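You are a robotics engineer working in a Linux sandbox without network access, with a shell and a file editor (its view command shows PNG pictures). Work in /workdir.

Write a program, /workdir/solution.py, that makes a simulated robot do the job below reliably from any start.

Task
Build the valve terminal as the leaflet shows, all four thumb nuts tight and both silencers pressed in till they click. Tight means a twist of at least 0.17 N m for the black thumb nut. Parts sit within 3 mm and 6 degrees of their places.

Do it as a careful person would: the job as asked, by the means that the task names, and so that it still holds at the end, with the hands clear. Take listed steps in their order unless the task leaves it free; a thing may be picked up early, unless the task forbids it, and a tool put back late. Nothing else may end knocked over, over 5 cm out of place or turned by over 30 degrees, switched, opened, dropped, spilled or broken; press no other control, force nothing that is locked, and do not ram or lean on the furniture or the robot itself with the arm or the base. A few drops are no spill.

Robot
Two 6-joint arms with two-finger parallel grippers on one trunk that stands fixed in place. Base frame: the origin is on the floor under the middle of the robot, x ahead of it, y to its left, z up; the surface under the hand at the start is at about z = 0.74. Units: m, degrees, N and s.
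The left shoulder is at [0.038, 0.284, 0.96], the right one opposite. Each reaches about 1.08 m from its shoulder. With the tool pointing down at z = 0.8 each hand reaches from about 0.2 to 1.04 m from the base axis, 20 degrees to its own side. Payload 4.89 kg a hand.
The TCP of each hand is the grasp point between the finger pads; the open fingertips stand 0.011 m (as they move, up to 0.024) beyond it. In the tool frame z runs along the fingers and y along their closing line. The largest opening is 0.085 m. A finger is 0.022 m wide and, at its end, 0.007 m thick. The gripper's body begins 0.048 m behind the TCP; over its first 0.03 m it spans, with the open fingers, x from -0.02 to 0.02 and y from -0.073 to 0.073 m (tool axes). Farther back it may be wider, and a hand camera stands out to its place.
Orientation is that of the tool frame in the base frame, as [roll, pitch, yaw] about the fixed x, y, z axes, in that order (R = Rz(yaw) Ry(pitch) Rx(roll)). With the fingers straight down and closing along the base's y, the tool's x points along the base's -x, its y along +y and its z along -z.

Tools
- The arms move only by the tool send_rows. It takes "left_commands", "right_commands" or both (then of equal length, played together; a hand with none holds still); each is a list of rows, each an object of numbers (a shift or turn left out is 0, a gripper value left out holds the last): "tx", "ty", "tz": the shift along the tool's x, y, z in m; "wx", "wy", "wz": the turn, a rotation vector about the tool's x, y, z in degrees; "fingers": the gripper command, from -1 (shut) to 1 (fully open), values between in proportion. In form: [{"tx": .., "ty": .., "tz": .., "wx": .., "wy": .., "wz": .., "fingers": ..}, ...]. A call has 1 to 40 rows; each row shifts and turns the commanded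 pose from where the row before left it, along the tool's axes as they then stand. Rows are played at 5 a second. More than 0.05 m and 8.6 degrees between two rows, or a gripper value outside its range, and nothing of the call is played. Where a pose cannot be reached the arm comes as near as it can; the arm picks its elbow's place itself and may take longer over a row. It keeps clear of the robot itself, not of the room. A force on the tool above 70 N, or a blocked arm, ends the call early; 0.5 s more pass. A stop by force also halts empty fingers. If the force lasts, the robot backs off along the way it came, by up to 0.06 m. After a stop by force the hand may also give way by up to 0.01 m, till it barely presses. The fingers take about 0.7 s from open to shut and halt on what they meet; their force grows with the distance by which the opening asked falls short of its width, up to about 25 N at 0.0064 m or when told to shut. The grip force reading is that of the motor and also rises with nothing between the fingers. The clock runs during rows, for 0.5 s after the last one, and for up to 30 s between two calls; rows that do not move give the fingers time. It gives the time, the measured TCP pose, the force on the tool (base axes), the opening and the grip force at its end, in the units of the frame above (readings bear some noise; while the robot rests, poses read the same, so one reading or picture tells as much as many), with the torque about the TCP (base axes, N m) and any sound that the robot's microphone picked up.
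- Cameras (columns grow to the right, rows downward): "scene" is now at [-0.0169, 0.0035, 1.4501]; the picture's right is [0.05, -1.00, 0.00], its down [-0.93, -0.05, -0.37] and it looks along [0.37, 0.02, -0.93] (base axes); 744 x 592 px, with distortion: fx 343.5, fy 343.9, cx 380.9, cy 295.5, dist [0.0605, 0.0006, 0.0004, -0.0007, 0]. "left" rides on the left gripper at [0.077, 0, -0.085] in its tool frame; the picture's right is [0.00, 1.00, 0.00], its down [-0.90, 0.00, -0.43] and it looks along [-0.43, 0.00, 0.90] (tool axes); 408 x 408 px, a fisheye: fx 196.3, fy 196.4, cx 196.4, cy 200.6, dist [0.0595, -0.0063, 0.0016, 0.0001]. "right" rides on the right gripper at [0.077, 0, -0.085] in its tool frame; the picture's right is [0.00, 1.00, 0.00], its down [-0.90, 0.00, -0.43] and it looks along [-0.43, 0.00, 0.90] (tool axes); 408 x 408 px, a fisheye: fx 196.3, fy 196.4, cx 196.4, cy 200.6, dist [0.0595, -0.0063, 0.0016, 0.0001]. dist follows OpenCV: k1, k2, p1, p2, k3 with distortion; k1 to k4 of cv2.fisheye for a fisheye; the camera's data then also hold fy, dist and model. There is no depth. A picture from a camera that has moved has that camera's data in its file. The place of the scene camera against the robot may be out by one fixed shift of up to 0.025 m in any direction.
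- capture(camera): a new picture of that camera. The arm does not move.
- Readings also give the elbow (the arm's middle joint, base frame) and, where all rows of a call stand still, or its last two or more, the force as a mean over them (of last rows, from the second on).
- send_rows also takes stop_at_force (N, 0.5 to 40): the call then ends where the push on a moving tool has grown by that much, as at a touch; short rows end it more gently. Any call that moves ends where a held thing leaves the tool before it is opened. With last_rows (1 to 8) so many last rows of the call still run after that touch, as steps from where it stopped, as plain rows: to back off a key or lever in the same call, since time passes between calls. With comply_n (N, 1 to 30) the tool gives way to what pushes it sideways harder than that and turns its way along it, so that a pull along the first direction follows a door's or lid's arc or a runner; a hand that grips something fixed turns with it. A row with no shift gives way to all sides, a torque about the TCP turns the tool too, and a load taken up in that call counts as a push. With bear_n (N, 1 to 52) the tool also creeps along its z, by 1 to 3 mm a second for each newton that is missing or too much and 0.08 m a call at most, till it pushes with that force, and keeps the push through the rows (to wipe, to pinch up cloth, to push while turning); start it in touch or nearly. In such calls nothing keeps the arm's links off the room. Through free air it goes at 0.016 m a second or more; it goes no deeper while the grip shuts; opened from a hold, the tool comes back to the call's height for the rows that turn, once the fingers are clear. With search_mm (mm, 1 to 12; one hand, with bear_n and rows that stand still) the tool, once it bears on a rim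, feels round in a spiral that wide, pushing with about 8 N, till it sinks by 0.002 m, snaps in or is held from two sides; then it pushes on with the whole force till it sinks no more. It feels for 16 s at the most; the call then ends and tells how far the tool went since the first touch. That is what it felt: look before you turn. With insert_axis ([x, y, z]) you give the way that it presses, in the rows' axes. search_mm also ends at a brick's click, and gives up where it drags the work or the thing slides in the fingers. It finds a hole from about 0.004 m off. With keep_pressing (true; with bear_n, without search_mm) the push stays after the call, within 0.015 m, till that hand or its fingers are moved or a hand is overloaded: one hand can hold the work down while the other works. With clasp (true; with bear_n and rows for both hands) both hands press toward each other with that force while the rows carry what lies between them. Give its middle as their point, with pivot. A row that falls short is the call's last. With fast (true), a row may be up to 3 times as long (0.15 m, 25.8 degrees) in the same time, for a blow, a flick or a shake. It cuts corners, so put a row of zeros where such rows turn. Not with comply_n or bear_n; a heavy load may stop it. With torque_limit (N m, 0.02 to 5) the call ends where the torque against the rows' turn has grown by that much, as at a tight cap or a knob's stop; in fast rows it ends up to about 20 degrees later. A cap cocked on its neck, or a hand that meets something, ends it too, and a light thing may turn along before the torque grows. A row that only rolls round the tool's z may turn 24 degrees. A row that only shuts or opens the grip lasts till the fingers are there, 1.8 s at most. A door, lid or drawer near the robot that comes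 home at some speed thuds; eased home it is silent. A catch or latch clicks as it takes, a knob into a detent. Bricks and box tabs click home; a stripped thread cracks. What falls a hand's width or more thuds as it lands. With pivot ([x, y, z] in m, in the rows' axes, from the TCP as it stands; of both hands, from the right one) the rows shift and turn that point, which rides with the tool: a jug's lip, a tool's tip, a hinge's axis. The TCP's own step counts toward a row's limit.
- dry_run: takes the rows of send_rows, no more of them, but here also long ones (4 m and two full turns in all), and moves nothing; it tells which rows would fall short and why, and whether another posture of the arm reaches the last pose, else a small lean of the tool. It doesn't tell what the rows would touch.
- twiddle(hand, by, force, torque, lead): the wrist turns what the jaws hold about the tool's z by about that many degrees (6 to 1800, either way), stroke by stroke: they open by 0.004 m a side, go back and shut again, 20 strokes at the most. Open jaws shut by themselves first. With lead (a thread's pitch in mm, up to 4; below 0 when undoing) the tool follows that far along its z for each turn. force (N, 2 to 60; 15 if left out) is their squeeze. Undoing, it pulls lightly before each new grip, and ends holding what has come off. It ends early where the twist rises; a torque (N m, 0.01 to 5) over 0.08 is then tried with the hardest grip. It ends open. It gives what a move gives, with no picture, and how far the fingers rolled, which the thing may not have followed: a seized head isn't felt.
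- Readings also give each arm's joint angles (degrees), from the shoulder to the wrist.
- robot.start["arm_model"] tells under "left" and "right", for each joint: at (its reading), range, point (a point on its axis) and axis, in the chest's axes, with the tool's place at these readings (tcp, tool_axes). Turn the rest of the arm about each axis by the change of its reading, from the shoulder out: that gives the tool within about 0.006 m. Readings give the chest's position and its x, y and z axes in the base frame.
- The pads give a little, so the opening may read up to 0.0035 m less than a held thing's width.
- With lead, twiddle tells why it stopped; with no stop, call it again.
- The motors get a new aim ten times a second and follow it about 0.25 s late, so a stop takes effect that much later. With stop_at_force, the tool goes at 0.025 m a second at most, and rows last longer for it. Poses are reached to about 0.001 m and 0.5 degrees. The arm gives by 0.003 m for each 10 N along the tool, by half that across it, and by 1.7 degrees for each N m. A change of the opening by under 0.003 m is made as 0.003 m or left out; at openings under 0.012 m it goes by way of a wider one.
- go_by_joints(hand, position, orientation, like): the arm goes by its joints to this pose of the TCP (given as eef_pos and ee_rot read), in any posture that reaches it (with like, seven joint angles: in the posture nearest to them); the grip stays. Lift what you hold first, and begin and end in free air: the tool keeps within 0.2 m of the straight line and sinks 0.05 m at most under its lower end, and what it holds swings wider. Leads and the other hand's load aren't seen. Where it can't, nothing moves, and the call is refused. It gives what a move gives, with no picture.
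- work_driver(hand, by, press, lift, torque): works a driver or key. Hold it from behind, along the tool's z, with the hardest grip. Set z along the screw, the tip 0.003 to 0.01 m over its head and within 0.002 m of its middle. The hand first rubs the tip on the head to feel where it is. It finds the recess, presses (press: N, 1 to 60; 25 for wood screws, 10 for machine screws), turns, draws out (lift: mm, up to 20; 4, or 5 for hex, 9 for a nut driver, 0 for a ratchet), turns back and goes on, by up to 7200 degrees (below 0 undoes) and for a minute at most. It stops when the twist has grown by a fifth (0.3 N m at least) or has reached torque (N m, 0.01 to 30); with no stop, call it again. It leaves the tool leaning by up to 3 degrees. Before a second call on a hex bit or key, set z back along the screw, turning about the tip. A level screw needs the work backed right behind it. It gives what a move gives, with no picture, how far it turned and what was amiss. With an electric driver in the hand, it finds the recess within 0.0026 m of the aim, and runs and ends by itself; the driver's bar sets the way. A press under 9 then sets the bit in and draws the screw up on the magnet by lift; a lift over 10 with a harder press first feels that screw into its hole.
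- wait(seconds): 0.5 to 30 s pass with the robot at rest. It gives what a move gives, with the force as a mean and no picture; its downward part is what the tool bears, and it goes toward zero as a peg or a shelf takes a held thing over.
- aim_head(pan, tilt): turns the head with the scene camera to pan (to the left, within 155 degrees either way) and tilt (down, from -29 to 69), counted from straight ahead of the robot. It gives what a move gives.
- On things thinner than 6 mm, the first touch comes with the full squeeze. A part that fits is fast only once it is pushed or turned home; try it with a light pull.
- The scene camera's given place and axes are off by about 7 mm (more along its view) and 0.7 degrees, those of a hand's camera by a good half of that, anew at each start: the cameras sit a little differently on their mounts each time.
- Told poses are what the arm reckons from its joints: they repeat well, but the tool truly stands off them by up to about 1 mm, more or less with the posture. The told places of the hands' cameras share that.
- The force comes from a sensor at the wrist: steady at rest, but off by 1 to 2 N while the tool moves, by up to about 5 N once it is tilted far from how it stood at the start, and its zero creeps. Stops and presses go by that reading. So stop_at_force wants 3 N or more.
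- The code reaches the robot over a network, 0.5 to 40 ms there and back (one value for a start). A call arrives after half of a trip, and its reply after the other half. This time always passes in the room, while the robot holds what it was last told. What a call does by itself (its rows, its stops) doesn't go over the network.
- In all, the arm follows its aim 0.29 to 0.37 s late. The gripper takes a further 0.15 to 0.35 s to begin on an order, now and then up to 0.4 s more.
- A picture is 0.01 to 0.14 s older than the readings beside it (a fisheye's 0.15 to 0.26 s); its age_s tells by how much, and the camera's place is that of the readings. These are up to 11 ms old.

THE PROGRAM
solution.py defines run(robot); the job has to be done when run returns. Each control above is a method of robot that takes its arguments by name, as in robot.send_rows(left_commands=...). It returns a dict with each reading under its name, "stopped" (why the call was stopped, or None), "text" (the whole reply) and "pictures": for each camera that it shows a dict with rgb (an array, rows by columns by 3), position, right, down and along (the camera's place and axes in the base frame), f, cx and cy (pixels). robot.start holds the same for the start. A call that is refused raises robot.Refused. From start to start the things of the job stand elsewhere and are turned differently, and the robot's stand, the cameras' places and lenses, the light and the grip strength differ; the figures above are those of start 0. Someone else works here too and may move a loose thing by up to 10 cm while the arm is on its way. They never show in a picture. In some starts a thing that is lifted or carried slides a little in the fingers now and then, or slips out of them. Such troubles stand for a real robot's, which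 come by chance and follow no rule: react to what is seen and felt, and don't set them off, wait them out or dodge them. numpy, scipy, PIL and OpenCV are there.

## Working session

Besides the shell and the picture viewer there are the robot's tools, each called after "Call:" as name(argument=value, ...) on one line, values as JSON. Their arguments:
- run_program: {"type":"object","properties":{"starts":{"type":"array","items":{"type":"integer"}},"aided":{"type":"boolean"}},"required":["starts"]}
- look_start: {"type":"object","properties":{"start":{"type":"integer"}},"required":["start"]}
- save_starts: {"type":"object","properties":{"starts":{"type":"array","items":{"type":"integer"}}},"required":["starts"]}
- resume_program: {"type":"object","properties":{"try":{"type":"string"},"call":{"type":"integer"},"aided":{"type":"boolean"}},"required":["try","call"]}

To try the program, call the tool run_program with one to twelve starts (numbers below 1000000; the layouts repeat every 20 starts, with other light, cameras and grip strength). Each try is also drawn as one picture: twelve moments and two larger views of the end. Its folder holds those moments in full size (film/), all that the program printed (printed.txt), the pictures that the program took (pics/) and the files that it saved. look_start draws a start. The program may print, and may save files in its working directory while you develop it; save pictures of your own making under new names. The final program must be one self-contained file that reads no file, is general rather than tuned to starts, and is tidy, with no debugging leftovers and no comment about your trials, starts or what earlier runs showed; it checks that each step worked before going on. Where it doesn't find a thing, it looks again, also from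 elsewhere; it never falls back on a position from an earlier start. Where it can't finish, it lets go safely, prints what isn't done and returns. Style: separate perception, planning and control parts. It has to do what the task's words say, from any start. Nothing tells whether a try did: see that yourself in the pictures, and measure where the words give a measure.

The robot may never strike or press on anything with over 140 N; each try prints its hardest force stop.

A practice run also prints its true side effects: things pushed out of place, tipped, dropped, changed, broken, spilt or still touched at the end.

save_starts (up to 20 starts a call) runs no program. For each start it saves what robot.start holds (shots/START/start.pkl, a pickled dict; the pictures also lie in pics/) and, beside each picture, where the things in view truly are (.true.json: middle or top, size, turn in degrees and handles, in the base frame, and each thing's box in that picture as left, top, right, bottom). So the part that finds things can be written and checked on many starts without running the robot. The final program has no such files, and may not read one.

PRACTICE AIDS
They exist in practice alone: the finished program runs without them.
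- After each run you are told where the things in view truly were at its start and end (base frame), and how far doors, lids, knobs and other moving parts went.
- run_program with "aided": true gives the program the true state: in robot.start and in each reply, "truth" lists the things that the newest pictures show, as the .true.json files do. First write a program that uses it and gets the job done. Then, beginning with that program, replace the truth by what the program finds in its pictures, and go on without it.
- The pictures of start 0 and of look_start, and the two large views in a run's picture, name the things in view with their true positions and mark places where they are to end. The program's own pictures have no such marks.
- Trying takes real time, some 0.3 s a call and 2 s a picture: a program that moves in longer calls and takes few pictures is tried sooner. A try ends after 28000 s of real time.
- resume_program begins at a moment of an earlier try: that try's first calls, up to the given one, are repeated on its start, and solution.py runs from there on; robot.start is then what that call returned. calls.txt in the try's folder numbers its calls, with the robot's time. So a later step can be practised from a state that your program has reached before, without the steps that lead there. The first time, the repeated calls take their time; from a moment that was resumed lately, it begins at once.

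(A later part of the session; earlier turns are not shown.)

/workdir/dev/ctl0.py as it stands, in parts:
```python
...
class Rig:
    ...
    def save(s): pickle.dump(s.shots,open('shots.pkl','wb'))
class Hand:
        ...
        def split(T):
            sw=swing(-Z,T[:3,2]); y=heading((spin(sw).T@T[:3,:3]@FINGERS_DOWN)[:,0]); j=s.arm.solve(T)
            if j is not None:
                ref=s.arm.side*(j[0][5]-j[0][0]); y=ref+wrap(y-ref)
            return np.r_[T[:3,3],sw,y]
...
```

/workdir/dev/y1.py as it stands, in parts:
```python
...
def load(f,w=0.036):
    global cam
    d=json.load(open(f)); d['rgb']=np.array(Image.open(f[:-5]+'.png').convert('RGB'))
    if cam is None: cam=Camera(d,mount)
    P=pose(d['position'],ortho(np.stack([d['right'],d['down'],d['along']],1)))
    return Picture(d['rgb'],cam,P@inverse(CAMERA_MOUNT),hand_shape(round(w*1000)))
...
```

```bash
cd /workdir/dev; ls ../shots/13 ../shots/13/pics; cat > q1.py <<'E'
import pickle,glob,json,numpy as np,re
for d in sorted(glob.glob('/workdir/runs/0[012]*_start*')):
    try: S=pickle.load(open(d+'/shots.pkl','rb'))
    except Exception: continue
    n=int(d.split('start')[1])%20
    T0=[]
    for f in glob.glob(f'/workdir/shots/{n}/**/*.true.json',recursive=True):
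        j=json.load(open(f)); T0+= j if isinstance(j,list) else j.get('things',j.get('truth'))
    out=[]
    for i,x in enumerate(S[:22]):
        for t in x.get('truth') or []:
            if 'leaflet' in t['name'] or 'board' in t['name']: continue
            if not any(s['name']==t['name'] and np.linalg.norm(np.array(s['centre'])-t['centre'])<0.008 for s in T0) and not any(o[1:]==(t['name'],t['centre']) for o in out):
                out.append((i,t['name'],t['centre']))
    if out: print(d[-12:],out[:3])
E
python q1.py; cd ../runs; grep -l "no longer where\|has moved\|was not where" */log.txt
```

```text
../shots/13:
pics
start.pkl

../shots/13/pics:
000_left.json
000_left.png
000_left.true.json
000_right.json
000_right.png
000_right.true.json
000_scene.json
000_scene.png
000_scene.true.json
s/004_start6 [(12, 'yellow light sensor', [0.394, 0.718, 0.749])]
s/006_start5 [(4, 'purple mini valve', [0.478, 0.67, 0.749]), (7, 'blue valve', [0.532, 0.296, 0.938]), (8, 'blue valve', [0.432, 0.084, 0.888])]
s/007_start5 [(4, 'purple mini valve', [0.478, 0.67, 0.749]), (7, 'blue valve', [0.532, 0.296, 0.938]), (8, 'blue valve', [0.432, 0.084, 0.883])]
s/015_start5 [(19, 'yellow light sensor', [0.344, 0.668, 0.749]), (19, 'purple mini valve', [0.478, 0.67, 0.749])]
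s/016_start0 [(19, 'yellow light sensor', [0.344, 0.718, 0.749]), (19, 'purple mini valve', [0.478, 0.72, 0.749])]
/016_start18 [(19, 'yellow light sensor', [0.394, 0.668, 0.749]), (19, 'purple mini valve', [0.528, 0.67, 0.749])]
s/016_start5 [(19, 'yellow light sensor', [0.344, 0.668, 0.749]), (19, 'purple mini valve', [0.478, 0.67, 0.749])]
s/016_start6 [(19, 'yellow light sensor', [0.394, 0.718, 0.749]), (19, 'purple mini valve', [0.528, 0.72, 0.749])]
s/017_start0 [(19, 'yellow light sensor', [0.344, 0.718, 0.749]), (19, 'purple mini valve', [0.478, 0.72, 0.749])]
/017_start18 [(19, 'yellow light sensor', [0.394, 0.668, 0.749]), (19, 'purple mini valve', [0.528, 0.67, 0.749])]
s/017_start4 [(19, 'yellow light sensor', [0.494, 0.769, 0.749]), (19, 'purple mini valve', [0.628, 0.77, 0.749])]
s/017_start5 [(19, 'yellow light sensor', [0.344, 0.668, 0.749]), (19, 'purple mini valve', [0.478, 0.67, 0.749])]
s/017_start6 [(19, 'yellow light sensor', [0.394, 0.718, 0.749]), (19, 'purple mini valve', [0.528, 0.72, 0.749])]
s/020_start1 [(19, 'yellow light sensor', [0.494, 0.768, 0.749]), (19, 'purple mini valve', [0.628, 0.77, 0.749])]
/020_start12 [(19, 'yellow light sensor', [0.344, 0.668, 0.749]), (19, 'purple mini valve', [0.478, 0.67, 0.749])]
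s/020_start2 [(19, 'yellow light sensor', [0.344, 0.518, 0.749]), (19, 'purple mini valve', [0.478, 0.52, 0.749])]
s/020_start3 [(19, 'yellow light sensor', [0.494, 0.768, 0.749]), (19, 'purple mini valve', [0.628, 0.77, 0.749])]
s/020_start7 [(19, 'yellow light sensor', [0.394, 0.668, 0.749]), (19, 'purple mini valve', [0.528, 0.67, 0.749])]
s/020_start8 [(19, 'yellow light sensor', [0.444, 0.718, 0.749]), (19, 'purple mini valve', [0.578, 0.72, 0.749])]
s/020_start9 [(19, 'yellow light sensor', [0.394, 0.718, 0.749]), (19, 'purple mini valve', [0.528, 0.72, 0.749])]
s/021_start6 [(19, 'yellow light sensor', [0.394, 0.718, 0.749]), (19, 'purple mini valve', [0.528, 0.72, 0.749])]
s/022_start1 [(19, 'yellow light sensor', [0.494, 0.768, 0.749]), (19, 'purple mini valve', [0.628, 0.77, 0.749])]
/022_start12 [(19, 'yellow light sensor', [0.344, 0.668, 0.749]), (19, 'purple mini valve', [0.478, 0.67, 0.749])]
s/022_start2 [(19, 'yellow light sensor', [0.344, 0.518, 0.749]), (19, 'purple mini valve', [0.478, 0.52, 0.749])]
s/022_start3 [(19, 'yellow light sensor', [0.494, 0.768, 0.749]), (19, 'purple mini valve', [0.628, 0.77, 0.749])]
s/022_start7 [(19, 'yellow light sensor', [0.394, 0.668, 0.749]), (19, 'purple mini valve', [0.528, 0.67, 0.749])]
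s/022_start8 [(19, 'yellow light sensor', [0.444, 0.718, 0.749]), (19, 'purple mini valve', [0.578, 0.72, 0.749])]
s/022_start9 [(19, 'yellow light sensor', [0.394, 0.718, 0.749]), (19, 'purple mini valve', [0.528, 0.72, 0.749])]
s/023_start0 [(19, 'yellow light sensor', [0.344, 0.718, 0.749]), (19, 'purple mini valve', [0.478, 0.72, 0.749])]
/023_start10 [(19, 'yellow light sensor', [0.644, 0.618, 0.749]), (19, 'purple mini valve', [0.778, 0.62, 0.749])]
/023_start11 [(19, 'yellow light sensor', [0.544, 0.819, 0.749]), (19, 'purple mini valve', [0.678, 0.82, 0.749])]
/023_start13 [(19, 'yellow light sensor', [0.644, 0.719, 0.749]), (19, 'purple mini valve', [0.778, 0.72, 0.749])]
/023_start15 [(19, 'yellow light sensor', [0.344, 0.718, 0.749]), (19, 'purple mini valve', [0.478, 0.72, 0.749])]
/023_start16 [(19, 'yellow light sensor', [0.594, 0.768, 0.749]), (19, 'purple mini valve', [0.728, 0.77, 0.749])]
016_start0/log.txt
016_start18/log.txt
017_start0/log.txt
017_start3/log.txt
017_start5/log.txt
```

```bash
cd /workdir/runs; for d in 016_start0 016_start18 017_start0 017_start3 017_start5; do echo "--- $d"; grep -B4 -A4 -m2 "no longer where\|has moved\|was not where" $d/log.txt | cut -c1-170; done 2>&1 | head -90
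```

```text
--- 016_start0
 128  195.8 p26    plan left w 44 c 1.92 lean 30>60 final False [0.464 0.141 0.797]
 131  198.1 p27    confirm True q 0.88 blue valve [0.351 0.46  0.752] tilt 90 q 0.78 [err [ 0.2  0.1 -0.7] yaw -34.3 tilt 90.0/90]
 137  209.1 p27  SETBACK the fingers did not get round the blue valve
 150  223.2 p29    update 2 pics, 13 loose
 150  223.2 p29  SETBACK the blue valve is no longer where it was seen
 160  237.9 p31    update 2 pics, 13 loose
 168  248.6 p33    update 4 pics, 13 loose
 168  248.6 p33    examined left 4 blue valve [0.372 0.541 0.752] tilt 90 q 0.77 [err [ 0.2 -0.5 -0.7] yaw -12.6 tilt 90.0/90]
 172  256.7 p33    plan left w 44 c 1.20 lean 45>45 final False [0.464 0.141 0.797]
--- 016_start18
 388  558.1 p62      feel False short [-0.   0.4  0.1] F [0.6, 0.6, 0.0]
 390  563.9 p62      feel True short [0.3 0.5 4.1] F [0.0, 0.9, 1.6]
 394  567.6 p63    track 0.40 d [0. 0.] 0.00
 402  574.2 p65    track 0.42 d [-2.5 -1.7] 0.31
 402  574.2 p65  SETBACK the manifold was not where it had been
 402  574.2 p65  search_near [0.449 0.038 0.912]
 414  586.2 p68    track 0.38 d [0. 0.] 0.00
 414  586.2 p68    track 0.36 d [0. 0.] 0.00
 414  586.2 p68    update 3 pics, 10 loose
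--
 839 1205.5 p134 SETBACK something stands over the slot
 844 1213.5 p134     feel True short [ 0.1 -0.3 22.3] F [-1.4, 0.7, 0.7]
 846 1216.2 p134   set down
 854 1222.3 p136   update 2 pics, 9 loose
 854 1222.3 p136 SETBACK the coil is no longer where it was seen
 863 1235.6 p138   update 2 pics, 9 loose
 863 1235.6 p138   examined left 2 coil [ 0.359 -0.201  0.767] tilt 0 q 0.84 [err [0.8 0.2 0. ] yaw 0.3 tilt 0.0/0]
 867 1240.1 p138   plan left w 28 c 0.00 lean 0>0 final True [ 0.45  -0.123  0.819]
 870 1242.4 p139   confirm True q 0.85 coil [ 0.359 -0.201  0.767] tilt 0 q 0.84 [err [ 0.7  0.1 -0.1] yaw 0.3 tilt 0.0/0]
--- 017_start0
 216  335.9 p38    track 0.52 d [0.  0.4] 0.11
 216  335.9 p38    misfit 0.5 1.4
 216  335.9 p38  == green valve   cpu 65
 224  344.5 p40    update 2 pics, 12 loose
 224  344.5 p40  SETBACK the green valve is no longer where it was seen
 233  355.3 p42    update 2 pics, 12 loose
 233  355.3 p42    examined left 2 green valve [0.506 0.251 0.774] tilt 0 q 0.86 [err [ 0.1 -0.5 -0.2] yaw -0.1 tilt 0.0/0]
 237  359.4 p42    plan left w 26 c 0.00 lean 0>0 final True [0.332 0.054 0.789]
 240  361.9 p43    confirm True q 0.89 green valve [0.506 0.252 0.774] tilt 0 q 0.86 [err [ 0.1 -0.4 -0.3] yaw -0.0 tilt 0.0/0]
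--- 017_start3
 358  524.1 p58  search_near [0.608 0.132 0.918]
 373  558.0 p61    track 0.32 d [ 0.4 -0.1] -0.22
 373  558.0 p61    update 3 pics, 8 loose
 381  570.5 p63    update 2 pics, 8 loose
 381  570.5 p63  SETBACK the coil is no longer where it was seen
 382  584.5 p63  search_near [0.615 0.133 0.847]
 395  604.0 p66    track 0.29 d [0. 0.] 0.00
 395  604.0 p66    track 0.28 d [0. 0.] 0.00
 395  604.0 p66    update 3 pics, 8 loose
--- 017_start5
 326  481.9 p56    update 2 pics, 9 loose
 326  481.9 p56    examined left 2 coil [0.286 0.111 0.768] tilt 0 q 0.86 [err [ 0.  -0.3  0.7] yaw 0.3 tilt 0.0/0]
 330  487.2 p56    plan left w 28 c 0.00 lean 0>0 final True [0.457 0.085 0.819]
 333  489.5 p57    confirm False q -1.00 coil [0.286 0.111 0.768] tilt 0 q 0.86 [err [ 5.  72.7  0.7] yaw 8.3 tilt 0.0/0]
 333  489.5 p57  SETBACK the coil has moved
 342  498.8 p59    update 2 pics, 9 loose
 342  498.8 p59  SETBACK the coil is no longer where it was seen
 351  510.4 p61    update 2 pics, 9 loose
 351  510.4 p61    examined left 2 coil [0.281 0.038 0.767] tilt 0 q 0.84 [err [-0.3  0.3  0.4] yaw 0.4 tilt 0.0/0]
 355  514.7 p61    plan left w 28 c 0.00 lean 0>0 final True [0.457 0.085 0.819]
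 358  516.6 p62    confirm True q 0.89 coil [0.281 0.038 0.767] tilt 0 q 0.84 [err [-0.4  0.3  0.4] yaw 0.6 tilt 0.0/0]
```

Call:
run_program(starts=[37,39,24,25,26,38,43], aided=true)

```text
start 37: the program ran to its end; ended at 1539 s after 859 calls; force stops 0; side effects: none; picture: runs/024_start37/film.png
truly, at the start (base frame, m): valve manifold middle [0.595, -0.069, 0.806], turned -80.0 degrees; blue valve middle [0.559, 0.184, 0.774], turned -102.0 degrees; solenoid coil middle [0.379, 0.095, 0.767], turned 88.0 degrees; green valve middle [0.585, 0.382, 0.753], turned -76.0 degrees; solenoid coil middle [0.517, 0.12, 0.767], turned -89.0 degrees; orange valve middle [0.574, 0.279, 0.774], turned -89.0 degrees; solenoid coil middle [0.452, 0.258, 0.767], turned -37.0 degrees; red blanking plate middle [0.446, -0.248, 0.76], turned -7.0 degrees; black thumb nut middle [0.382, -0.23, 0.759], turned 12.0 degrees; black thumb nut middle [0.642, -0.298, 0.759], turned -2.0 degrees; black thumb nut middle [0.386, -0.183, 0.759], turned -179.0 degrees; black thumb nut middle [0.431, -0.089, 0.759], turned -119.0 degrees; white silencer middle [0.49, -0.422, 0.779], turned -93.0 degrees; white silencer middle [0.34, -0.264, 0.779], turned 129.0 degrees; valve terminal board middle [0.493, -0.058, 0.755], turned -92.0 degrees; valve terminal leaflet middle [0.821, -0.123, 0.873], turned -85.0 degrees
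truly, at the end (base frame, m): valve manifold middle [0.595, -0.069, 0.806], turned -80.0 degrees; blue valve middle [0.578, 0.034, 0.812], turned -80.0 degrees; solenoid coil middle [0.617, -0.012, 0.835], turned -80.0 degrees; green valve middle [0.587, -0.017, 0.812], turned -80.0 degrees; solenoid coil middle [0.609, 0.039, 0.835], turned -80.0 degrees; orange valve middle [0.596, -0.069, 0.812], turned -80.0 degrees; solenoid coil middle [0.626, -0.064, 0.835], turned -80.0 degrees; red blanking plate middle [0.605, -0.12, 0.798], turned -80.0 degrees; black thumb nut middle [0.382, -0.23, 0.759], turned 12.0 degrees; black thumb nut middle [0.682, -0.06, 0.753], turned 79.0 degrees; black thumb nut middle [0.386, -0.183, 0.759], turned -179.0 degrees; black thumb nut middle [0.431, -0.089, 0.759], turned -119.0 degrees; white silencer middle [0.49, -0.422, 0.779], turned -93.0 degrees; white silencer middle [0.34, -0.264, 0.779], turned 129.0 degrees
thumb nut on the red plate: the thumb nut slipped out of the fingers
thumb nut on the red plate: there is no way to take the thumb nut
thumb nut on the red plate: there is no way to take the thumb nut
thumb nut on the red plate: there is no way to take the thumb nut
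thumb nut on the red plate: there is no way to take the thumb nut
thumb nut on the red plate: there is no way to take the thumb nut
thumb nut on the red plate: there is no way to take the thumb nut
thumb nut on the red plate: there is no way to take the thumb nut
thumb nut on the red plate: there is no way to take the thumb nut
thumb nut on the red plate: there is no way to take the thumb nut
thumb nut on the red plate: there is no way to take the thumb nut
thumb nut on the red plate: there is no way to take the thumb nut
thumb nut on the red plate: there is no way to take the thumb nut
thumb nut on the red plate: there is no way to take the thumb nut
thumb nut on the red plate: there is no way to take the thumb nut
thumb nut on the red plate: there is no way to take the thumb nut
thumb nut on the red plate: there is no way to take the thumb nut
thumb nut on the red plate: there is no way to take the thumb nut
thumb nut on the red plate: there is no way to take the thumb nut
thumb nut on the red plate: there is no way to take the thumb nut
Stopping: the thumb nut on the red plate could not be fitted
Not done: thumb nut on the red plate, thumb nut on the blue valve, thumb nut on the green valve, thumb nut on the orange valve, silencer 1, silencer 2

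start 39: the program ran to its end; ended at 1743 s after 1091 calls; force stops 0; side effects: none; picture: runs/024_start39/film.png
truly, at the start (base frame, m): valve manifold middle [0.794, -0.023, 0.806], turned -90.0 degrees; blue valve middle [0.893, 0.177, 0.774], turned 49.0 degrees; solenoid coil middle [0.662, 0.04, 0.767], turned 29.0 degrees; green valve middle [0.785, 0.163, 0.774], turned 79.0 degrees; solenoid coil middle [0.616, 0.365, 0.767], turned -59.0 degrees; orange valve middle [0.674, 0.3, 0.774], turned -92.0 degrees; solenoid coil middle [0.723, 0.368, 0.767], turned -156.0 degrees; red blanking plate middle [0.821, -0.282, 0.76], turned 16.0 degrees; black thumb nut middle [0.9, -0.296, 0.759], turned -142.0 degrees; black thumb nut middle [0.601, -0.33, 0.759], turned -82.0 degrees; black thumb nut middle [0.761, -0.394, 0.759], turned 8.0 degrees; black thumb nut middle [0.668, -0.337, 0.759], turned -113.0 degrees; white silencer middle [0.597, -0.17, 0.779], turned -108.0 degrees; white silencer middle [0.754, -0.295, 0.779], turned -166.0 degrees; valve terminal board middle [0.744, -0.023, 0.755], turned -90.0 degrees
truly, at the end (base frame, m): valve manifold middle [0.794, -0.024, 0.806], turned -90.0 degrees; blue valve middle [0.795, 0.08, 0.812], turned -90.0 degrees; solenoid coil middle [0.825, 0.08, 0.835], turned -90.0 degrees; green valve middle [0.795, 0.028, 0.812], turned -90.0 degrees; solenoid coil middle [0.825, -0.025, 0.835], turned -90.0 degrees; orange valve middle [0.794, -0.024, 0.812], turned -91.0 degrees; solenoid coil middle [0.826, 0.028, 0.835], turned -91.0 degrees; red blanking plate middle [0.793, -0.076, 0.798], turned -90.0 degrees; black thumb nut middle [0.818, -0.076, 0.813], turned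 -111.0 degrees; black thumb nut middle [0.818, 0.028, 0.857], turned -99.0 degrees; black thumb nut middle [0.818, -0.024, 0.857], turned -16.0 degrees; black thumb nut middle [0.818, 0.08, 0.857], turned -131.0 degrees; white silencer middle [0.768, -0.134, 0.82], turned -98.0 degrees; white silencer middle [0.818, -0.134, 0.82], turned -162.0 degrees
The valve terminal is built.

start 24: the program ran to its end; ended at 1881 s after 1239 calls; force stops 0; side effects: none; picture: runs/024_start24/film.png
truly, at the start (base frame, m): valve manifold middle [0.583, 0.08, 0.806], turned -90.0 degrees; blue valve middle [0.473, 0.285, 0.774], turned 71.0 degrees; solenoid coil middle [0.482, 0.503, 0.754], turned -38.0 degrees; green valve middle [0.465, 0.069, 0.774], turned 178.0 degrees; solenoid coil middle [0.723, 0.241, 0.754], turned -87.0 degrees; orange valve middle [0.661, 0.465, 0.774], turned -69.0 degrees; solenoid coil middle [0.397, 0.208, 0.767], turned -163.0 degrees; red blanking plate middle [0.522, -0.253, 0.76], turned 3.0 degrees; black thumb nut middle [0.703, 0.064, 0.75], turned -65.0 degrees; black thumb nut middle [0.447, -0.232, 0.759], turned -123.0 degrees; black thumb nut middle [0.394, 0.031, 0.759], turned 122.0 degrees; black thumb nut middle [0.445, 0.143, 0.759], turned 93.0 degrees; white silencer middle [0.415, -0.184, 0.779], turned -141.0 degrees; white silencer middle [0.397, -0.135, 0.779], turned -161.0 degrees; valve terminal board middle [0.533, 0.08, 0.755], turned -90.0 degrees; valve terminal leaflet middle [0.88, 0.18, 0.873], turned -93.0 degrees
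truly, at the end (base frame, m): valve manifold middle [0.583, 0.08, 0.806], turned -90.0 degrees; blue valve middle [0.583, 0.183, 0.812], turned -90.0 degrees; solenoid coil middle [0.613, 0.079, 0.835], turned -90.0 degrees; green valve middle [0.583, 0.132, 0.812], turned -90.0 degrees; solenoid coil middle [0.614, 0.184, 0.835], turned -90.0 degrees; orange valve middle [0.583, 0.079, 0.812], turned -90.0 degrees; solenoid coil middle [0.614, 0.132, 0.835], turned -90.0 degrees; red blanking plate middle [0.583, 0.027, 0.798], turned -90.0 degrees; black thumb nut middle [0.607, 0.028, 0.813], turned -103.0 degrees; black thumb nut middle [0.607, 0.08, 0.857], turned -134.0 degrees; black thumb nut middle [0.607, 0.132, 0.857], turned 105.0 degrees; black thumb nut middle [0.607, 0.184, 0.857], turned 57.0 degrees; white silencer middle [0.558, -0.03, 0.82], turned -140.0 degrees; white silencer middle [0.608, -0.03, 0.82], turned -150.0 degrees
blue valve: the blue valve does not slide down
blue valve: the blue valve slipped out of the fingers
The valve terminal is built.

start 25: the program ran to its end; ended at 2062 s after 1304 calls; force stops 0; side effects: none; picture: runs/024_start25/film.png
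truly, at the start (base frame, m): valve manifold middle [0.433, -0.02, 0.806], turned -90.0 degrees; blue valve middle [0.532, 0.296, 0.774], turned -2.0 degrees; solenoid coil middle [0.251, 0.268, 0.767], turned 50.0 degrees; green valve middle [0.402, 0.236, 0.774], turned -25.0 degrees; solenoid coil middle [0.286, 0.111, 0.767], turned -18.0 degrees; orange valve middle [0.308, 0.358, 0.774], turned -99.0 degrees; solenoid coil middle [0.391, 0.394, 0.763], turned -172.0 degrees; red blanking plate middle [0.264, -0.238, 0.76], turned -136.0 degrees; black thumb nut middle [0.277, -0.367, 0.759], turned -152.0 degrees; black thumb nut middle [0.49, -0.218, 0.759], turned -17.0 degrees; black thumb nut middle [0.556, -0.362, 0.75], turned 121.0 degrees; black thumb nut middle [0.328, -0.15, 0.759], turned 0.0 degrees; white silencer middle [0.279, -0.104, 0.779], turned -164.0 degrees; white silencer middle [0.524, -0.309, 0.779], turned 52.0 degrees; valve terminal leaflet middle [0.686, -0.097, 0.873], turned -92.0 degrees; valve terminal board middle [0.383, -0.02, 0.755], turned -90.0 degrees
truly, at the end (base frame, m): valve manifold middle [0.433, -0.021, 0.806], turned -90.0 degrees; blue valve middle [0.434, 0.083, 0.812], turned -90.0 degrees; solenoid coil middle [0.465, 0.031, 0.835], turned -90.0 degrees; green valve middle [0.433, 0.031, 0.812], turned -91.0 degrees; solenoid coil middle [0.465, 0.083, 0.835], turned -90.0 degrees; orange valve middle [0.434, -0.021, 0.812], turned -90.0 degrees; solenoid coil middle [0.464, -0.021, 0.835], turned -90.0 degrees; red blanking plate middle [0.433, -0.073, 0.798], turned -90.0 degrees; black thumb nut middle [0.457, -0.021, 0.857], turned -172.0 degrees; black thumb nut middle [0.457, -0.073, 0.813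], turned -8.0 degrees; black thumb nut middle [0.457, 0.031, 0.857], turned 110.0 degrees; black thumb nut middle [0.457, 0.083, 0.857], turned -18.0 degrees; white silencer middle [0.458, -0.131, 0.82], turned -162.0 degrees; white silencer middle [0.408, -0.131, 0.82], turned 50.0 degrees
blue valve: the fingers did not get round the blue valve
blue valve: the blue valve is no longer where it was seen
red plate: the red plate slipped out of the fingers
coil on the blue valve: something stands over the slot
coil on the blue valve: the coil is no longer where it was seen
coil on the orange valve: the coil slipped out of the fingers
The valve terminal is built.

start 26: the program ran to its end; ended at 1138 s after 677 calls; force stops 0; side effects: none; picture: runs/024_start26/film.png
truly, at the start (base frame, m): valve manifold middle [0.482, 0.031, 0.806], turned -89.0 degrees; blue valve middle [0.632, 0.339, 0.753], turned -158.0 degrees; solenoid coil middle [0.287, 0.301, 0.767], turned 23.0 degrees; green valve middle [0.435, 0.237, 0.774], turned 77.0 degrees; solenoid coil middle [0.364, 0.451, 0.76], turned -33.0 degrees; orange valve middle [0.462, 0.299, 0.774], turned -91.0 degrees; solenoid coil middle [0.295, 0.187, 0.767], turned 153.0 degrees; red blanking plate middle [0.335, 0.027, 0.76], turned 18.0 degrees; black thumb nut middle [0.324, -0.346, 0.759], turned 118.0 degrees; black thumb nut middle [0.558, -0.227, 0.759], turned 123.0 degrees; black thumb nut middle [0.493, -0.316, 0.759], turned -175.0 degrees; black thumb nut middle [0.603, -0.1, 0.752], turned -63.0 degrees; white silencer middle [0.329, -0.09, 0.779], turned 27.0 degrees; white silencer middle [0.413, -0.407, 0.749], turned -4.0 degrees; valve terminal leaflet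 middle [0.772, 0.012, 0.873], turned -86.0 degrees; valve terminal board middle [0.432, 0.031, 0.755], turned -89.0 degrees
truly, at the end (base frame, m): valve manifold middle [0.482, 0.031, 0.806], turned -89.0 degrees; blue valve middle [0.481, 0.135, 0.812], turned -89.0 degrees; solenoid coil middle [0.287, 0.301, 0.767], turned 23.0 degrees; green valve middle [0.489, 0.095, 0.809], turned -179.0 degrees; solenoid coil middle [0.364, 0.451, 0.76], turned -33.0 degrees; orange valve middle [0.462, 0.299, 0.774], turned -91.0 degrees; solenoid coil middle [0.295, 0.187, 0.767], turned 153.0 degrees; red blanking plate middle [0.335, 0.027, 0.76], turned 18.0 degrees; black thumb nut middle [0.324, -0.346, 0.759], turned 118.0 degrees; black thumb nut middle [0.558, -0.227, 0.759], turned 123.0 degrees; black thumb nut middle [0.493, -0.316, 0.759], turned -175.0 degrees; black thumb nut middle [0.603, -0.1, 0.752], turned -63.0 degrees; white silencer middle [0.329, -0.09, 0.779], turned 27.0 degrees; white silencer middle [0.413, -0.407, 0.749], turned -4.0 degrees
blue valve: the blue valve has moved
blue valve: the blue valve is no longer where it was seen
green valve: the green valve slipped out of the fingers
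green valve: there is no way to take the green valve
green valve: there is no way to take the green valve
green valve: there is no way to take the green valve
green valve: there is no way to take the green valve
green valve: there is no way to take the green valve
green valve: there is no way to take the green valve
green valve: there is no way to take the green valve
green valve: there is no way to take the green valve
green valve: there is no way to take the green valve
green valve: there is no way to take the green valve
green valve: there is no way to take the green valve
green valve: there is no way to take the green valve
green valve: there is no way to take the green valve
green valve: there is no way to take the green valve
green valve: there is no way to take the green valve
green valve: there is no way to take the green valve
green valve: there is no way to take the green valve
green valve: there is no way to take the green valve
green valve: there is no way to take the green valve
Stopping: the green valve could not be fitted
Not done: green valve, orange valve, red plate, coil on the blue valve, coil on the green valve, coil on the orange valve, thumb nut on the red plate, thumb nut on the blue valve, thumb nut on the green valve, thumb nut on the orange valve, silencer 1, silencer 2

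start 38: the program ran to its end; ended at 1854 s after 1158 calls; force stops 0; side effects: none; picture: runs/024_start38/film.png
truly, at the start (base frame, m): valve manifold middle [0.445, -0.017, 0.806], turned 105.0 degrees; blue valve middle [0.503, 0.255, 0.774], turned -85.0 degrees; solenoid coil middle [0.3, 0.113, 0.767], turned -116.0 degrees; green valve middle [0.545, 0.183, 0.774], turned 113.0 degrees; solenoid coil middle [0.313, 0.273, 0.767], turned -178.0 degrees; orange valve middle [0.367, 0.402, 0.77], turned -9.0 degrees; solenoid coil middle [0.389, 0.201, 0.767], turned 87.0 degrees; red blanking plate middle [0.534, -0.417, 0.76], turned 1.0 degrees; black thumb nut middle [0.603, -0.098, 0.752], turned -122.0 degrees; black thumb nut middle [0.477, -0.356, 0.759], turned 63.0 degrees; black thumb nut middle [0.576, -0.41, 0.759], turned -9.0 degrees; black thumb nut middle [0.496, -0.302, 0.759], turned -7.0 degrees; white silencer middle [0.625, -0.019, 0.749], turned -95.0 degrees; white silencer middle [0.36, -0.404, 0.779], turned 101.0 degrees; valve terminal leaflet middle [0.752, 0.007, 0.873], turned -93.0 degrees
truly, at the end (base frame, m): valve manifold middle [0.445, -0.016, 0.806], turned 105.0 degrees; blue valve middle [0.471, -0.117, 0.812], turned 104.0 degrees; solenoid coil middle [0.441, -0.125, 0.835], turned 105.0 degrees; green valve middle [0.458, -0.066, 0.812], turned 105.0 degrees; solenoid coil middle [0.416, -0.023, 0.835], turned 105.0 degrees; orange valve middle [0.445, -0.015, 0.812], turned 105.0 degrees; solenoid coil middle [0.428, -0.074, 0.835], turned 105.0 degrees; red blanking plate middle [0.431, 0.035, 0.798], turned 104.0 degrees; black thumb nut middle [0.409, 0.028, 0.813],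 turned -9.0 degrees; black thumb nut middle [0.435, -0.072, 0.857], turned 37.0 degrees; black thumb nut middle [0.422, -0.022, 0.857], turned -28.0 degrees; black thumb nut middle [0.448, -0.123, 0.857], turned -30.0 degrees; white silencer middle [0.393, 0.084, 0.82], turned -56.0 degrees; white silencer middle [0.441, 0.097, 0.82], turned 104.0 degrees
The valve terminal is built.

start 43: the program ran to its end; ended at 1611 s after 1044 calls; force stops 0; side effects: none; picture: runs/024_start43/film.png
truly, at the start (base frame, m): valve manifold middle [0.583, 0.08, 0.806], turned -90.0 degrees; blue valve middle [0.634, 0.297, 0.774], turned 95.0 degrees; solenoid coil middle [0.592, 0.347, 0.767], turned 80.0 degrees; green valve middle [0.409, 0.226, 0.774], turned -141.0 degrees; solenoid coil middle [0.487, 0.235, 0.767], turned -177.0 degrees; orange valve middle [0.461, 0.31, 0.774], turned -100.0 degrees; solenoid coil middle [0.435, 0.117, 0.767], turned 107.0 degrees; red blanking plate middle [0.393, -0.116, 0.76], turned -26.0 degrees; black thumb nut middle [0.451, -0.33, 0.752], turned 111.0 degrees; black thumb nut middle [0.632, -0.279, 0.759], turned 34.0 degrees; black thumb nut middle [0.544, -0.132, 0.759], turned 15.0 degrees; black thumb nut middle [0.487, 0.019, 0.759], turned 36.0 degrees; white silencer middle [0.688, -0.165, 0.779], turned -88.0 degrees; white silencer middle [0.406, -0.015, 0.779], turned 77.0 degrees; valve terminal board middle [0.533, 0.08, 0.755], turned -90.0 degrees; valve terminal leaflet middle [0.864, 0.011, 0.873], turned -83.0 degrees
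truly, at the end (base frame, m): valve manifold middle [0.583, 0.079, 0.806], turned -90.0 degrees; blue valve middle [0.583, 0.184, 0.812], turned -90.0 degrees; solenoid coil middle [0.614, 0.079, 0.835], turned -90.0 degrees; green valve middle [0.584, 0.131, 0.812], turned -90.0 degrees; solenoid coil middle [0.615, 0.183, 0.835], turned -91.0 degrees; orange valve middle [0.582, 0.079, 0.812], turned -90.0 degrees; solenoid coil middle [0.614, 0.131, 0.835], turned -90.0 degrees; red blanking plate middle [0.584, 0.027, 0.798], turned -90.0 degrees; black thumb nut middle [0.607, 0.079, 0.857], turned 117.0 degrees; black thumb nut middle [0.607, 0.131, 0.857], turned 15.0 degrees; black thumb nut middle [0.607, 0.183, 0.857], turned -7.0 degrees; black thumb nut middle [0.607, 0.027, 0.813], turned -13.0 degrees; white silencer middle [0.608, -0.031, 0.82], turned -87.0 degrees; white silencer middle [0.558, -0.031, 0.82], turned 75.0 degrees
The valve terminal is built.
```

```bash
cd /workdir/runs; grep -B6 -A22 -m1 "slipped out" 024_start37/log.txt | cut -c1-190; echo; grep -B6 -A22 -m1 "slipped out" 024_start26/log.txt | cut -c1-190; tail -3 024_start26/log.txt 024_start37/log.txt
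```

```text
 469  736.4 p78    update 4 pics, 6 loose
 469  736.4 p78    examined right 4 thumb nut [ 0.641 -0.298  0.759] tilt 0 q 0.78 [err [-1.  -0.5 -0.2] yaw -140.4 tilt 0.0/0]
 473  753.1 p78    plan right w 25 c 0.00 lean 0>0 final True [ 0.628 -0.116  0.805]
 476  755.7 p79    confirm True q 0.73 thumb nut [ 0.641 -0.299  0.759] tilt 0 q 0.78 [err [-1.  -0.6 -0.2] yaw -140.5 tilt 0.0/0]
 481  765.9 p79    took w 0.0244 f 37.4
 483  768.0 p79        ! send_rows ['stopped in row 8 (right hand): the held thing left the tool; the commanded pose is now the measured one']
 483  768.0 p79  SETBACK the thumb nut slipped out of the fingers
 485  772.1 p79  search_near [ 0.629 -0.116  0.913]
 497  783.4 p82    track 0.55 d [-0.1 -0.8] 0.21
 497  783.4 p82    update 3 pics, 6 loose
 505  801.8 p84    update 2 pics, 6 loose
 513  816.8 p86    update 4 pics, 6 loose
 513  816.8 p86    examined right 4 thumb nut [ 0.681 -0.06   0.752] tilt 90 q 0.59 [err [-0.6 -0.1 -0.9] yaw -179.9 tilt 90.4/90]
 513  816.8 p86    NO PLAN
 513  816.8 p86    hindrance None
 513  816.8 p86  SETBACK there is no way to take the thumb nut
 525  843.3 p88    update 2 pics, 6 loose
 533  858.2 p90    update 4 pics, 6 loose
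 533  858.2 p90    examined right 4 thumb nut [ 0.681 -0.06   0.752] tilt 90 q 0.58 [err [-0.6 -0.1 -1.2] yaw 179.5 tilt 90.0/90]
 533  858.2 p90    NO PLAN
 533  858.2 p90    hindrance None
 533  858.2 p90  SETBACK there is no way to take the thumb nut
 543  882.9 p92    update 2 pics, 6 loose
 551  895.1 p94    update 4 pics, 6 loose
 551  895.1 p94    examined right 4 thumb nut [ 0.681 -0.06   0.751] tilt 91 q 0.58 [err [-0.5 -0.1 -1.5] yaw -179.3 tilt 90.7/90]
 551  895.1 p94    NO PLAN
 551  895.1 p94    hindrance None
 551  895.1 p94  SETBACK there is no way to take the thumb nut
 562  915.2 p96    update 2 pics, 6 loose

 276  441.5 p49    update 2 pics, 12 loose
 276  441.5 p49    examined left 2 green valve [0.435 0.236 0.775] tilt 0 q 0.88 [err [-0.  -0.9  0.6] yaw -0.2 tilt 0.0/0]
 280  449.3 p49    plan left w 26 c 0.00 lean 0>0 final True [0.48  0.083 0.789]
 283  451.7 p50    confirm True q 0.90 green valve [0.435 0.236 0.775] tilt 0 q 0.88 [err [-0.1 -0.9  0.5] yaw -0.2 tilt 0.0/0]
 288  460.9 p50    took w 0.0259 f 29.7
 290  467.5 p50        ! send_rows ['stopped in row 29 (left hand): the held thing left the tool; the commanded pose is now the measured one']
 290  467.5 p50  SETBACK the green valve slipped out of the fingers
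 293  472.6 p50  search_near [0.48  0.083 0.917]
 306  483.5 p53    track 0.52 d [0.5 0.8] -0.18
 306  483.5 p53    update 3 pics, 12 loose
 314  494.7 p55    update 2 pics, 12 loose
 324  515.4 p57    update 4 pics, 12 loose
 324  515.4 p57    examined left 4 green valve [0.488 0.094 0.81 ] tilt 90 q 0.74 [err [-1.2 -0.7  0.6] yaw -0.2 tilt 90.2/90]
 324  515.4 p57    NO PLAN
 324  515.4 p57    hindrance None
 324  515.4 p57  SETBACK there is no way to take the green valve
 334  531.5 p59    update 2 pics, 12 loose
 343  549.9 p61    update 4 pics, 12 loose
 343  549.9 p61    examined left 4 green valve [0.488 0.094 0.81 ] tilt 90 q 0.64 [err [-0.7 -0.6  0.8] yaw 1.9 tilt 89.8/90]
 343  549.9 p61    NO PLAN
 343  549.9 p61    hindrance None
 343  549.9 p61  SETBACK there is no way to take the green valve
 353  566.4 p63    update 2 pics, 12 loose
 361  582.4 p65    update 4 pics, 12 loose
 361  582.4 p65    examined left 4 green valve [0.488 0.094 0.809] tilt 90 q 0.69 [err [-1.2 -0.7  0.4] yaw -0.9 tilt 90.3/90]
 361  582.4 p65    NO PLAN
 361  582.4 p65    hindrance None
 361  582.4 p65  SETBACK there is no way to take the green valve
 371  599.6 p67    update 2 pics, 12 loosetail: option used in invalid context -- 3
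```

```bash
cd /workdir/runs; grep -B30 -A30 -m1 "does not slide" 024_start24/log.txt | cut -c1-170; echo; grep -B12 -A16 -m1 "stands over" 024_start25/log.txt | cut -c1-170
```

```text
                    coil [0.481 0.503 0.755] tilt 90 q 0.73 [err [-1.3 -0.3  0.7] yaw 19.3 tilt 90.0/90]
                    coil [0.397 0.208 0.767] tilt 0 q 0.68 [err [-0.5 -0.   0.3] yaw -0.5 tilt 0.0/0]
                    coil [0.723 0.24  0.753] tilt 90 q 0.60 [err [-0.3 -0.9 -0.8] yaw -141.8 tilt 90.0/90]
                    thumb nut [ 0.447 -0.232  0.759] tilt 0 q 0.67 [err [ 0.   0.1 -0.4] yaw -11.3 tilt 0.0/0]
                    thumb nut [0.445 0.143 0.759] tilt 0 q 0.70 [err [-0.5  0.1  0.2] yaw 100.1 tilt 0.0/0]
                    silencer [ 0.397 -0.135  0.78 ] tilt 0 q 0.81 [err [-0.2  0.2  0.7] yaw -98.4 tilt 0.0/0]
                    silencer [ 0.415 -0.184  0.78 ] tilt 0 q 0.89 [err [-0.1  0.1  0.6] yaw -9.2 tilt 0.0/0]
                    thumb nut [0.702 0.064 0.75 ] tilt 32 q 0.65 [err [-0.6  0.2 -0.5] yaw 161.1 tilt 31.7/32]
                    thumb nut [0.394 0.031 0.759] tilt 0 q 0.54 [err [-0.2  0.1 -0. ] yaw 63.9 tilt 0.0/0]
 109  134.5 p22  == blue valve   cpu 67
 117  172.5 p24    update 2 pics, 13 loose
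 117  172.5 p24    examined left 2 blue valve [0.473 0.285 0.774] tilt 0 q 0.91 [err [-0.5 -0.3  0.2] yaw 0.4 tilt 0.0/0]
 121  178.7 p24    plan left w 26 c 0.00 lean 0>0 final True [0.583 0.184 0.789]
 124  181.1 p25    confirm True q 0.88 blue valve [0.473 0.285 0.774] tilt 0 q 0.91 [err [-0.4 -0.4  0.2] yaw 0.3 tilt 0.0/0]
 129  190.4 p25    took w 0.0261 f 34.9
 136  201.1 p26    load d [0. 0. 0.] [0. 0. 0.] [err [-0.8  0.  18. ] yaw -0.2 tilt 0.4/1]
 136  201.1 p26    track 0.53 d [ 0.5 -0.8] 0.12
 140  205.2 p27    load d [-0.2  0.  13.4] [ 0.  -3.1 -0. ] [err [-0.9 -0.1  5.3] yaw 0.3 tilt 3.0/1]
 140  205.2 p27    track 0.55 d [0.2 0.3] 0.09
 142  208.8 p27      feel True short [-0.1  0.4  9. ] F [-0.7, -0.3, 0.6]
 144  212.6 p27      feel False short [ 0.3  0.4 -0.1] F [-1.7, 0.0, -0.8]
 145  214.6 p27      feel True short [ 0.9  0.6 27.2] F [0.8, 0.1, -3.5]
 146  215.8 p27      feel True short [ 0.9  0.5 26.9] F [-0.2, 0.6, 0.6]
 153  223.4 p27      feel True short [ 0.5  0.5 29.3] F [1.2, 0.4, 0.2]
 157  228.4 p27      feel True short [ 0.5  0.2 20.3] F [3.4, 2.5, -2.8]
 160  235.7 p27      feel True short [ 0.5  0.1 11.7] F [3.3, 1.7, -0.4]
 164  240.8 p27      feel True short [ 0.3  0.4 14. ] F [-0.5, 1.1, -1.7]
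 166  244.6 p27      feel True short [ 0.6  0.4 14.5] F [-1.4, 0.3, -1.5]
 172  251.7 p27      feel True short [-0.1  1.  15.1] F [0.4, 2.4, -2.5]
 176  257.2 p27      feel True short [ 0.  -0.  16.6] F [-1.5, -0.6, -2.3]
 177  261.8 p27  SETBACK the blue valve does not slide down
 182  268.5 p27        ! send_rows ['heard: thud', 'stopped in row 10 (left hand): the held thing left the tool; the commanded pose is now the measured one']
 182  268.5 p27  SETBACK the blue valve slipped out of the fingers
 184  272.5 p27  search_near [ 0.426 -0.058  0.889]
 198  290.2 p30    update 3 pics, 13 loose
 206  300.1 p32    update 2 pics, 13 loose
 206  300.1 p32    examined left 2 blue valve [ 0.435 -0.046  0.774] tilt 0 q 0.90 [err [-1.2 -0.5  0.3] yaw 0.3 tilt 0.0/0]
 210  306.2 p32    plan left w 26 c 0.00 lean 0>0 final True [0.582 0.183 0.789]
 213  308.6 p33    confirm True q 0.88 blue valve [ 0.435 -0.046  0.774] tilt 0 q 0.90 [err [-1.1 -0.4  0.4] yaw 0.3 tilt 0.0/0]
 218  317.9 p33    took w 0.0261 f 34.6
 222  323.0 p34    load d [0. 0. 0.] [0. 0. 0.] [err [-1.   0.3  0.2] yaw 0.0 tilt 0.1/0]
 222  323.0 p34    track 0.55 d [-0.4 -0.2] -0.30
 229  330.2 p35    load d [0. 0. 0.] [0. 0. 0.] [err [-1.3 -0.5  0.3] yaw 0.0 tilt 0.1/0]
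 229  330.2 p35    track 0.54 d [0.5 0. ] 0.08
 231  334.7 p35      feel False short [-0.7  0.1 -0.4] F [-1.0, 0.5, -1.3]
 233  342.8 p35      feel True short [-0.2 -0.4  6. ] F [-0.2, 0.8, 0.0]
 237  346.4 p36    track 0.54 d [-0.   0.3] 0.03
 237  346.4 p36    misfit 1.1 0.6
 237  346.4 p36  == green valve   cpu 84
 246  356.5 p38    update 2 pics, 12 loose
 246  356.5 p38    examined left 2 green valve [0.464 0.069 0.775] tilt 0 q 0.86 [err [-0.9  0.1  0.9] yaw -0.6 tilt 0.0/0]
 250  364.1 p38    plan left w 26 c 0.00 lean 0>0 final True [0.583 0.131 0.789]
 253  366.5 p39    confirm True q 0.87 green valve [0.464 0.069 0.775] tilt 0 q 0.86 [err [-0.9  0.2  0.9] yaw -0.6 tilt 0.0/0]
 258  375.3 p39    took w 0.0261 f 35.1
 262  381.6 p40    load d [0. 0. 0.] [0. 0. 0.] [err [-0.9  0.2  0.3] yaw 0.1 tilt 0.1/0]
 262  381.6 p40    track 0.59 d [-0.7 -0.7] -0.17
 266  385.6 p41    load d [0. 0. 0.] [0. 0. 0.] [err [-0.6  0.2  0.6] yaw -0.0 tilt 0.1/0]
 266  385.6 p41    track 0.52 d [0.  0.2] -0.06
 268  390.1 p41      feel False short [0.1 0.  0.3] F [-1.1, 0.0, -1.0]
 270  398.1 p41      feel True short [-0.2  0.2  6.4] F [-0.1, -0.5, 0.0]
 274  402.1 p42    track 0.52 d [0.1 0.2] 0.25

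 354  538.2 p60      feel True short [0.3 0.1 6.1] F [0.0, 0.1, 0.6]
 358  542.1 p61    track 0.48 d [-1.3 -0.2] -0.22
 358  542.1 p61    misfit 0.9 0.3
 358  542.1 p61  == coil on the blue valve   cpu 121
 368  555.0 p63    update 2 pics, 10 loose
 368  555.0 p63    examined left 2 coil [0.286 0.111 0.767] tilt 0 q 0.83 [err [ 0.4 -0.3  0.1] yaw 0.1 tilt 0.0/0]
 372  561.4 p63    plan left w 28 c 0.00 lean 0>0 final True [0.459 0.084 0.819]
 375  563.7 p64    confirm True q 0.87 coil [0.286 0.111 0.767] tilt 0 q 0.83 [err [ 0.1 -0.2  0.2] yaw 0.5 tilt 0.0/0]
 380  573.5 p64    took w 0.0279 f 35.0
 390  586.4 p65    load d [0. 0. 0.] [0. 0. 0.] [err [10.3 -1.  25.1] yaw 0.5 tilt 0.1/37]
 390  586.4 p65    track 0.59 d [-0.5 -1.3] 0.45
 398  595.8 p65      feel True short [-0.1 -0.  15.7] F [-1.6, -1.5, 1.0]
 398  595.8 p65  SETBACK something stands over the slot
 410  610.2 p65      feel True short [-0.6 -0.3 23.9] F [-0.6, -0.5, -1.0]
 412  613.0 p65    set down
 421  620.2 p67    update 2 pics, 10 loose
 432  643.2 p69    update 4 pics, 10 loose
 432  643.2 p69  SETBACK the coil is no longer where it was seen
 442  655.3 p71    update 2 pics, 10 loose
 442  655.3 p71    examined left 2 coil [0.467 0.233 0.767] tilt 0 q 0.76 [err [-0.7 -0.4  0.2] yaw -0.0 tilt 0.0/0]
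 446  660.6 p71    plan left w 28 c 0.00 lean 0>0 final True [0.456 0.084 0.819]
 449  663.2 p72    confirm True q 0.92 coil [0.467 0.233 0.767] tilt 0 q 0.76 [err [-0.6 -0.5 -0. ] yaw -0.0 tilt 0.0/0]
 454  672.9 p72    took w 0.0279 f 34.7
 460  680.9 p73    load d [0. 0. 0.] [0. 0. 0.] [err [0.3 0.4 0.1] yaw -0.2 tilt 0.1/0]
 460  680.9 p73    track 0.64 d [0.6 0.7] -0.10
 464  685.0 p74    load d [0. 0. 0.] [0. 0. 0.] [err [-0.4  0.1 -0.2] yaw -0.2 tilt 0.4/0]
 464  685.0 p74    track 0.62 d [0.3 0.1] -0.06
 466  689.5 p74      feel False short [-0.2  0.   0.2] F [-0.8, -0.6, -1.1]
 468  696.4 p74      feel True short [ 0.3 -0.4  5.5] F [-0.3, 0.1, 0.3]
```

```bash
cd /workdir/dev; cat > q1.py <<'E'
import pickle,cv2,numpy as np
from PIL import Image
rows=[]
for d,ii in (('024_start37',(83,84,85,86)),('024_start26',(54,55,56,57))):
    S=pickle.load(open(f'/workdir/runs/{d}/shots.pkl','rb'))
    rows.append(np.hstack([S[i]['rgb'] for i in ii]))
    print([t for t in S[ii[-1]]['truth'] if t['tilt']>20 or 'manif' in t['name']])
Image.fromarray(np.vstack(rows)).save('../tmp/a.png')
E
python q1.py
```

```text
[{'name': 'valve manifold', 'centre': [0.595, -0.069, 0.806], 'size': [0.29, 0.132, 0.109], 'yaw': -80.0, 'tilt': 0, 'foot_top_z': [0.752, 0.861]}, {'name': 'black thumb nut', 'centre': [0.682, -0.06, 0.753], 'size': [0.025, 0.025, 0.015], 'yaw': 79.0, 'tilt': 90, 'foot_top_z': [0.735, 0.77]}]
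[{'name': 'valve manifold', 'centre': [0.482, 0.031, 0.806], 'size': [0.29, 0.132, 0.109], 'yaw': -89.0, 'tilt': 0, 'foot_top_z': [0.752, 0.861]}, {'name': 'green valve', 'centre': [0.489, 0.095, 0.809], 'size': [0.026, 0.09, 0.044], 'yaw': -179.0, 'tilt': 90, 'foot_top_z': [0.789, 0.829]}, {'name': 'solenoid coil', 'centre': [0.364, 0.451, 0.76], 'size': [0.028, 0.046, 0.03], 'yaw': -33.0, 'tilt': 23, 'foot_top_z': [0.736, 0.784]}, {'name': 'black thumb nut', 'centre': [0.603, -0.1, 0.752], 'size': [0.025, 0.025, 0.015], 'yaw': -63.0, 'tilt': 55, 'foot_top_z': [0.733, 0.771]}, {'name': 'white silencer', 'centre': [0.413, -0.407, 0.749], 'size': [0.018, 0.018, 0.055], 'yaw': -4.0, 'tilt': 90, 'foot_top_z': [0.738, 0.759]}]
```

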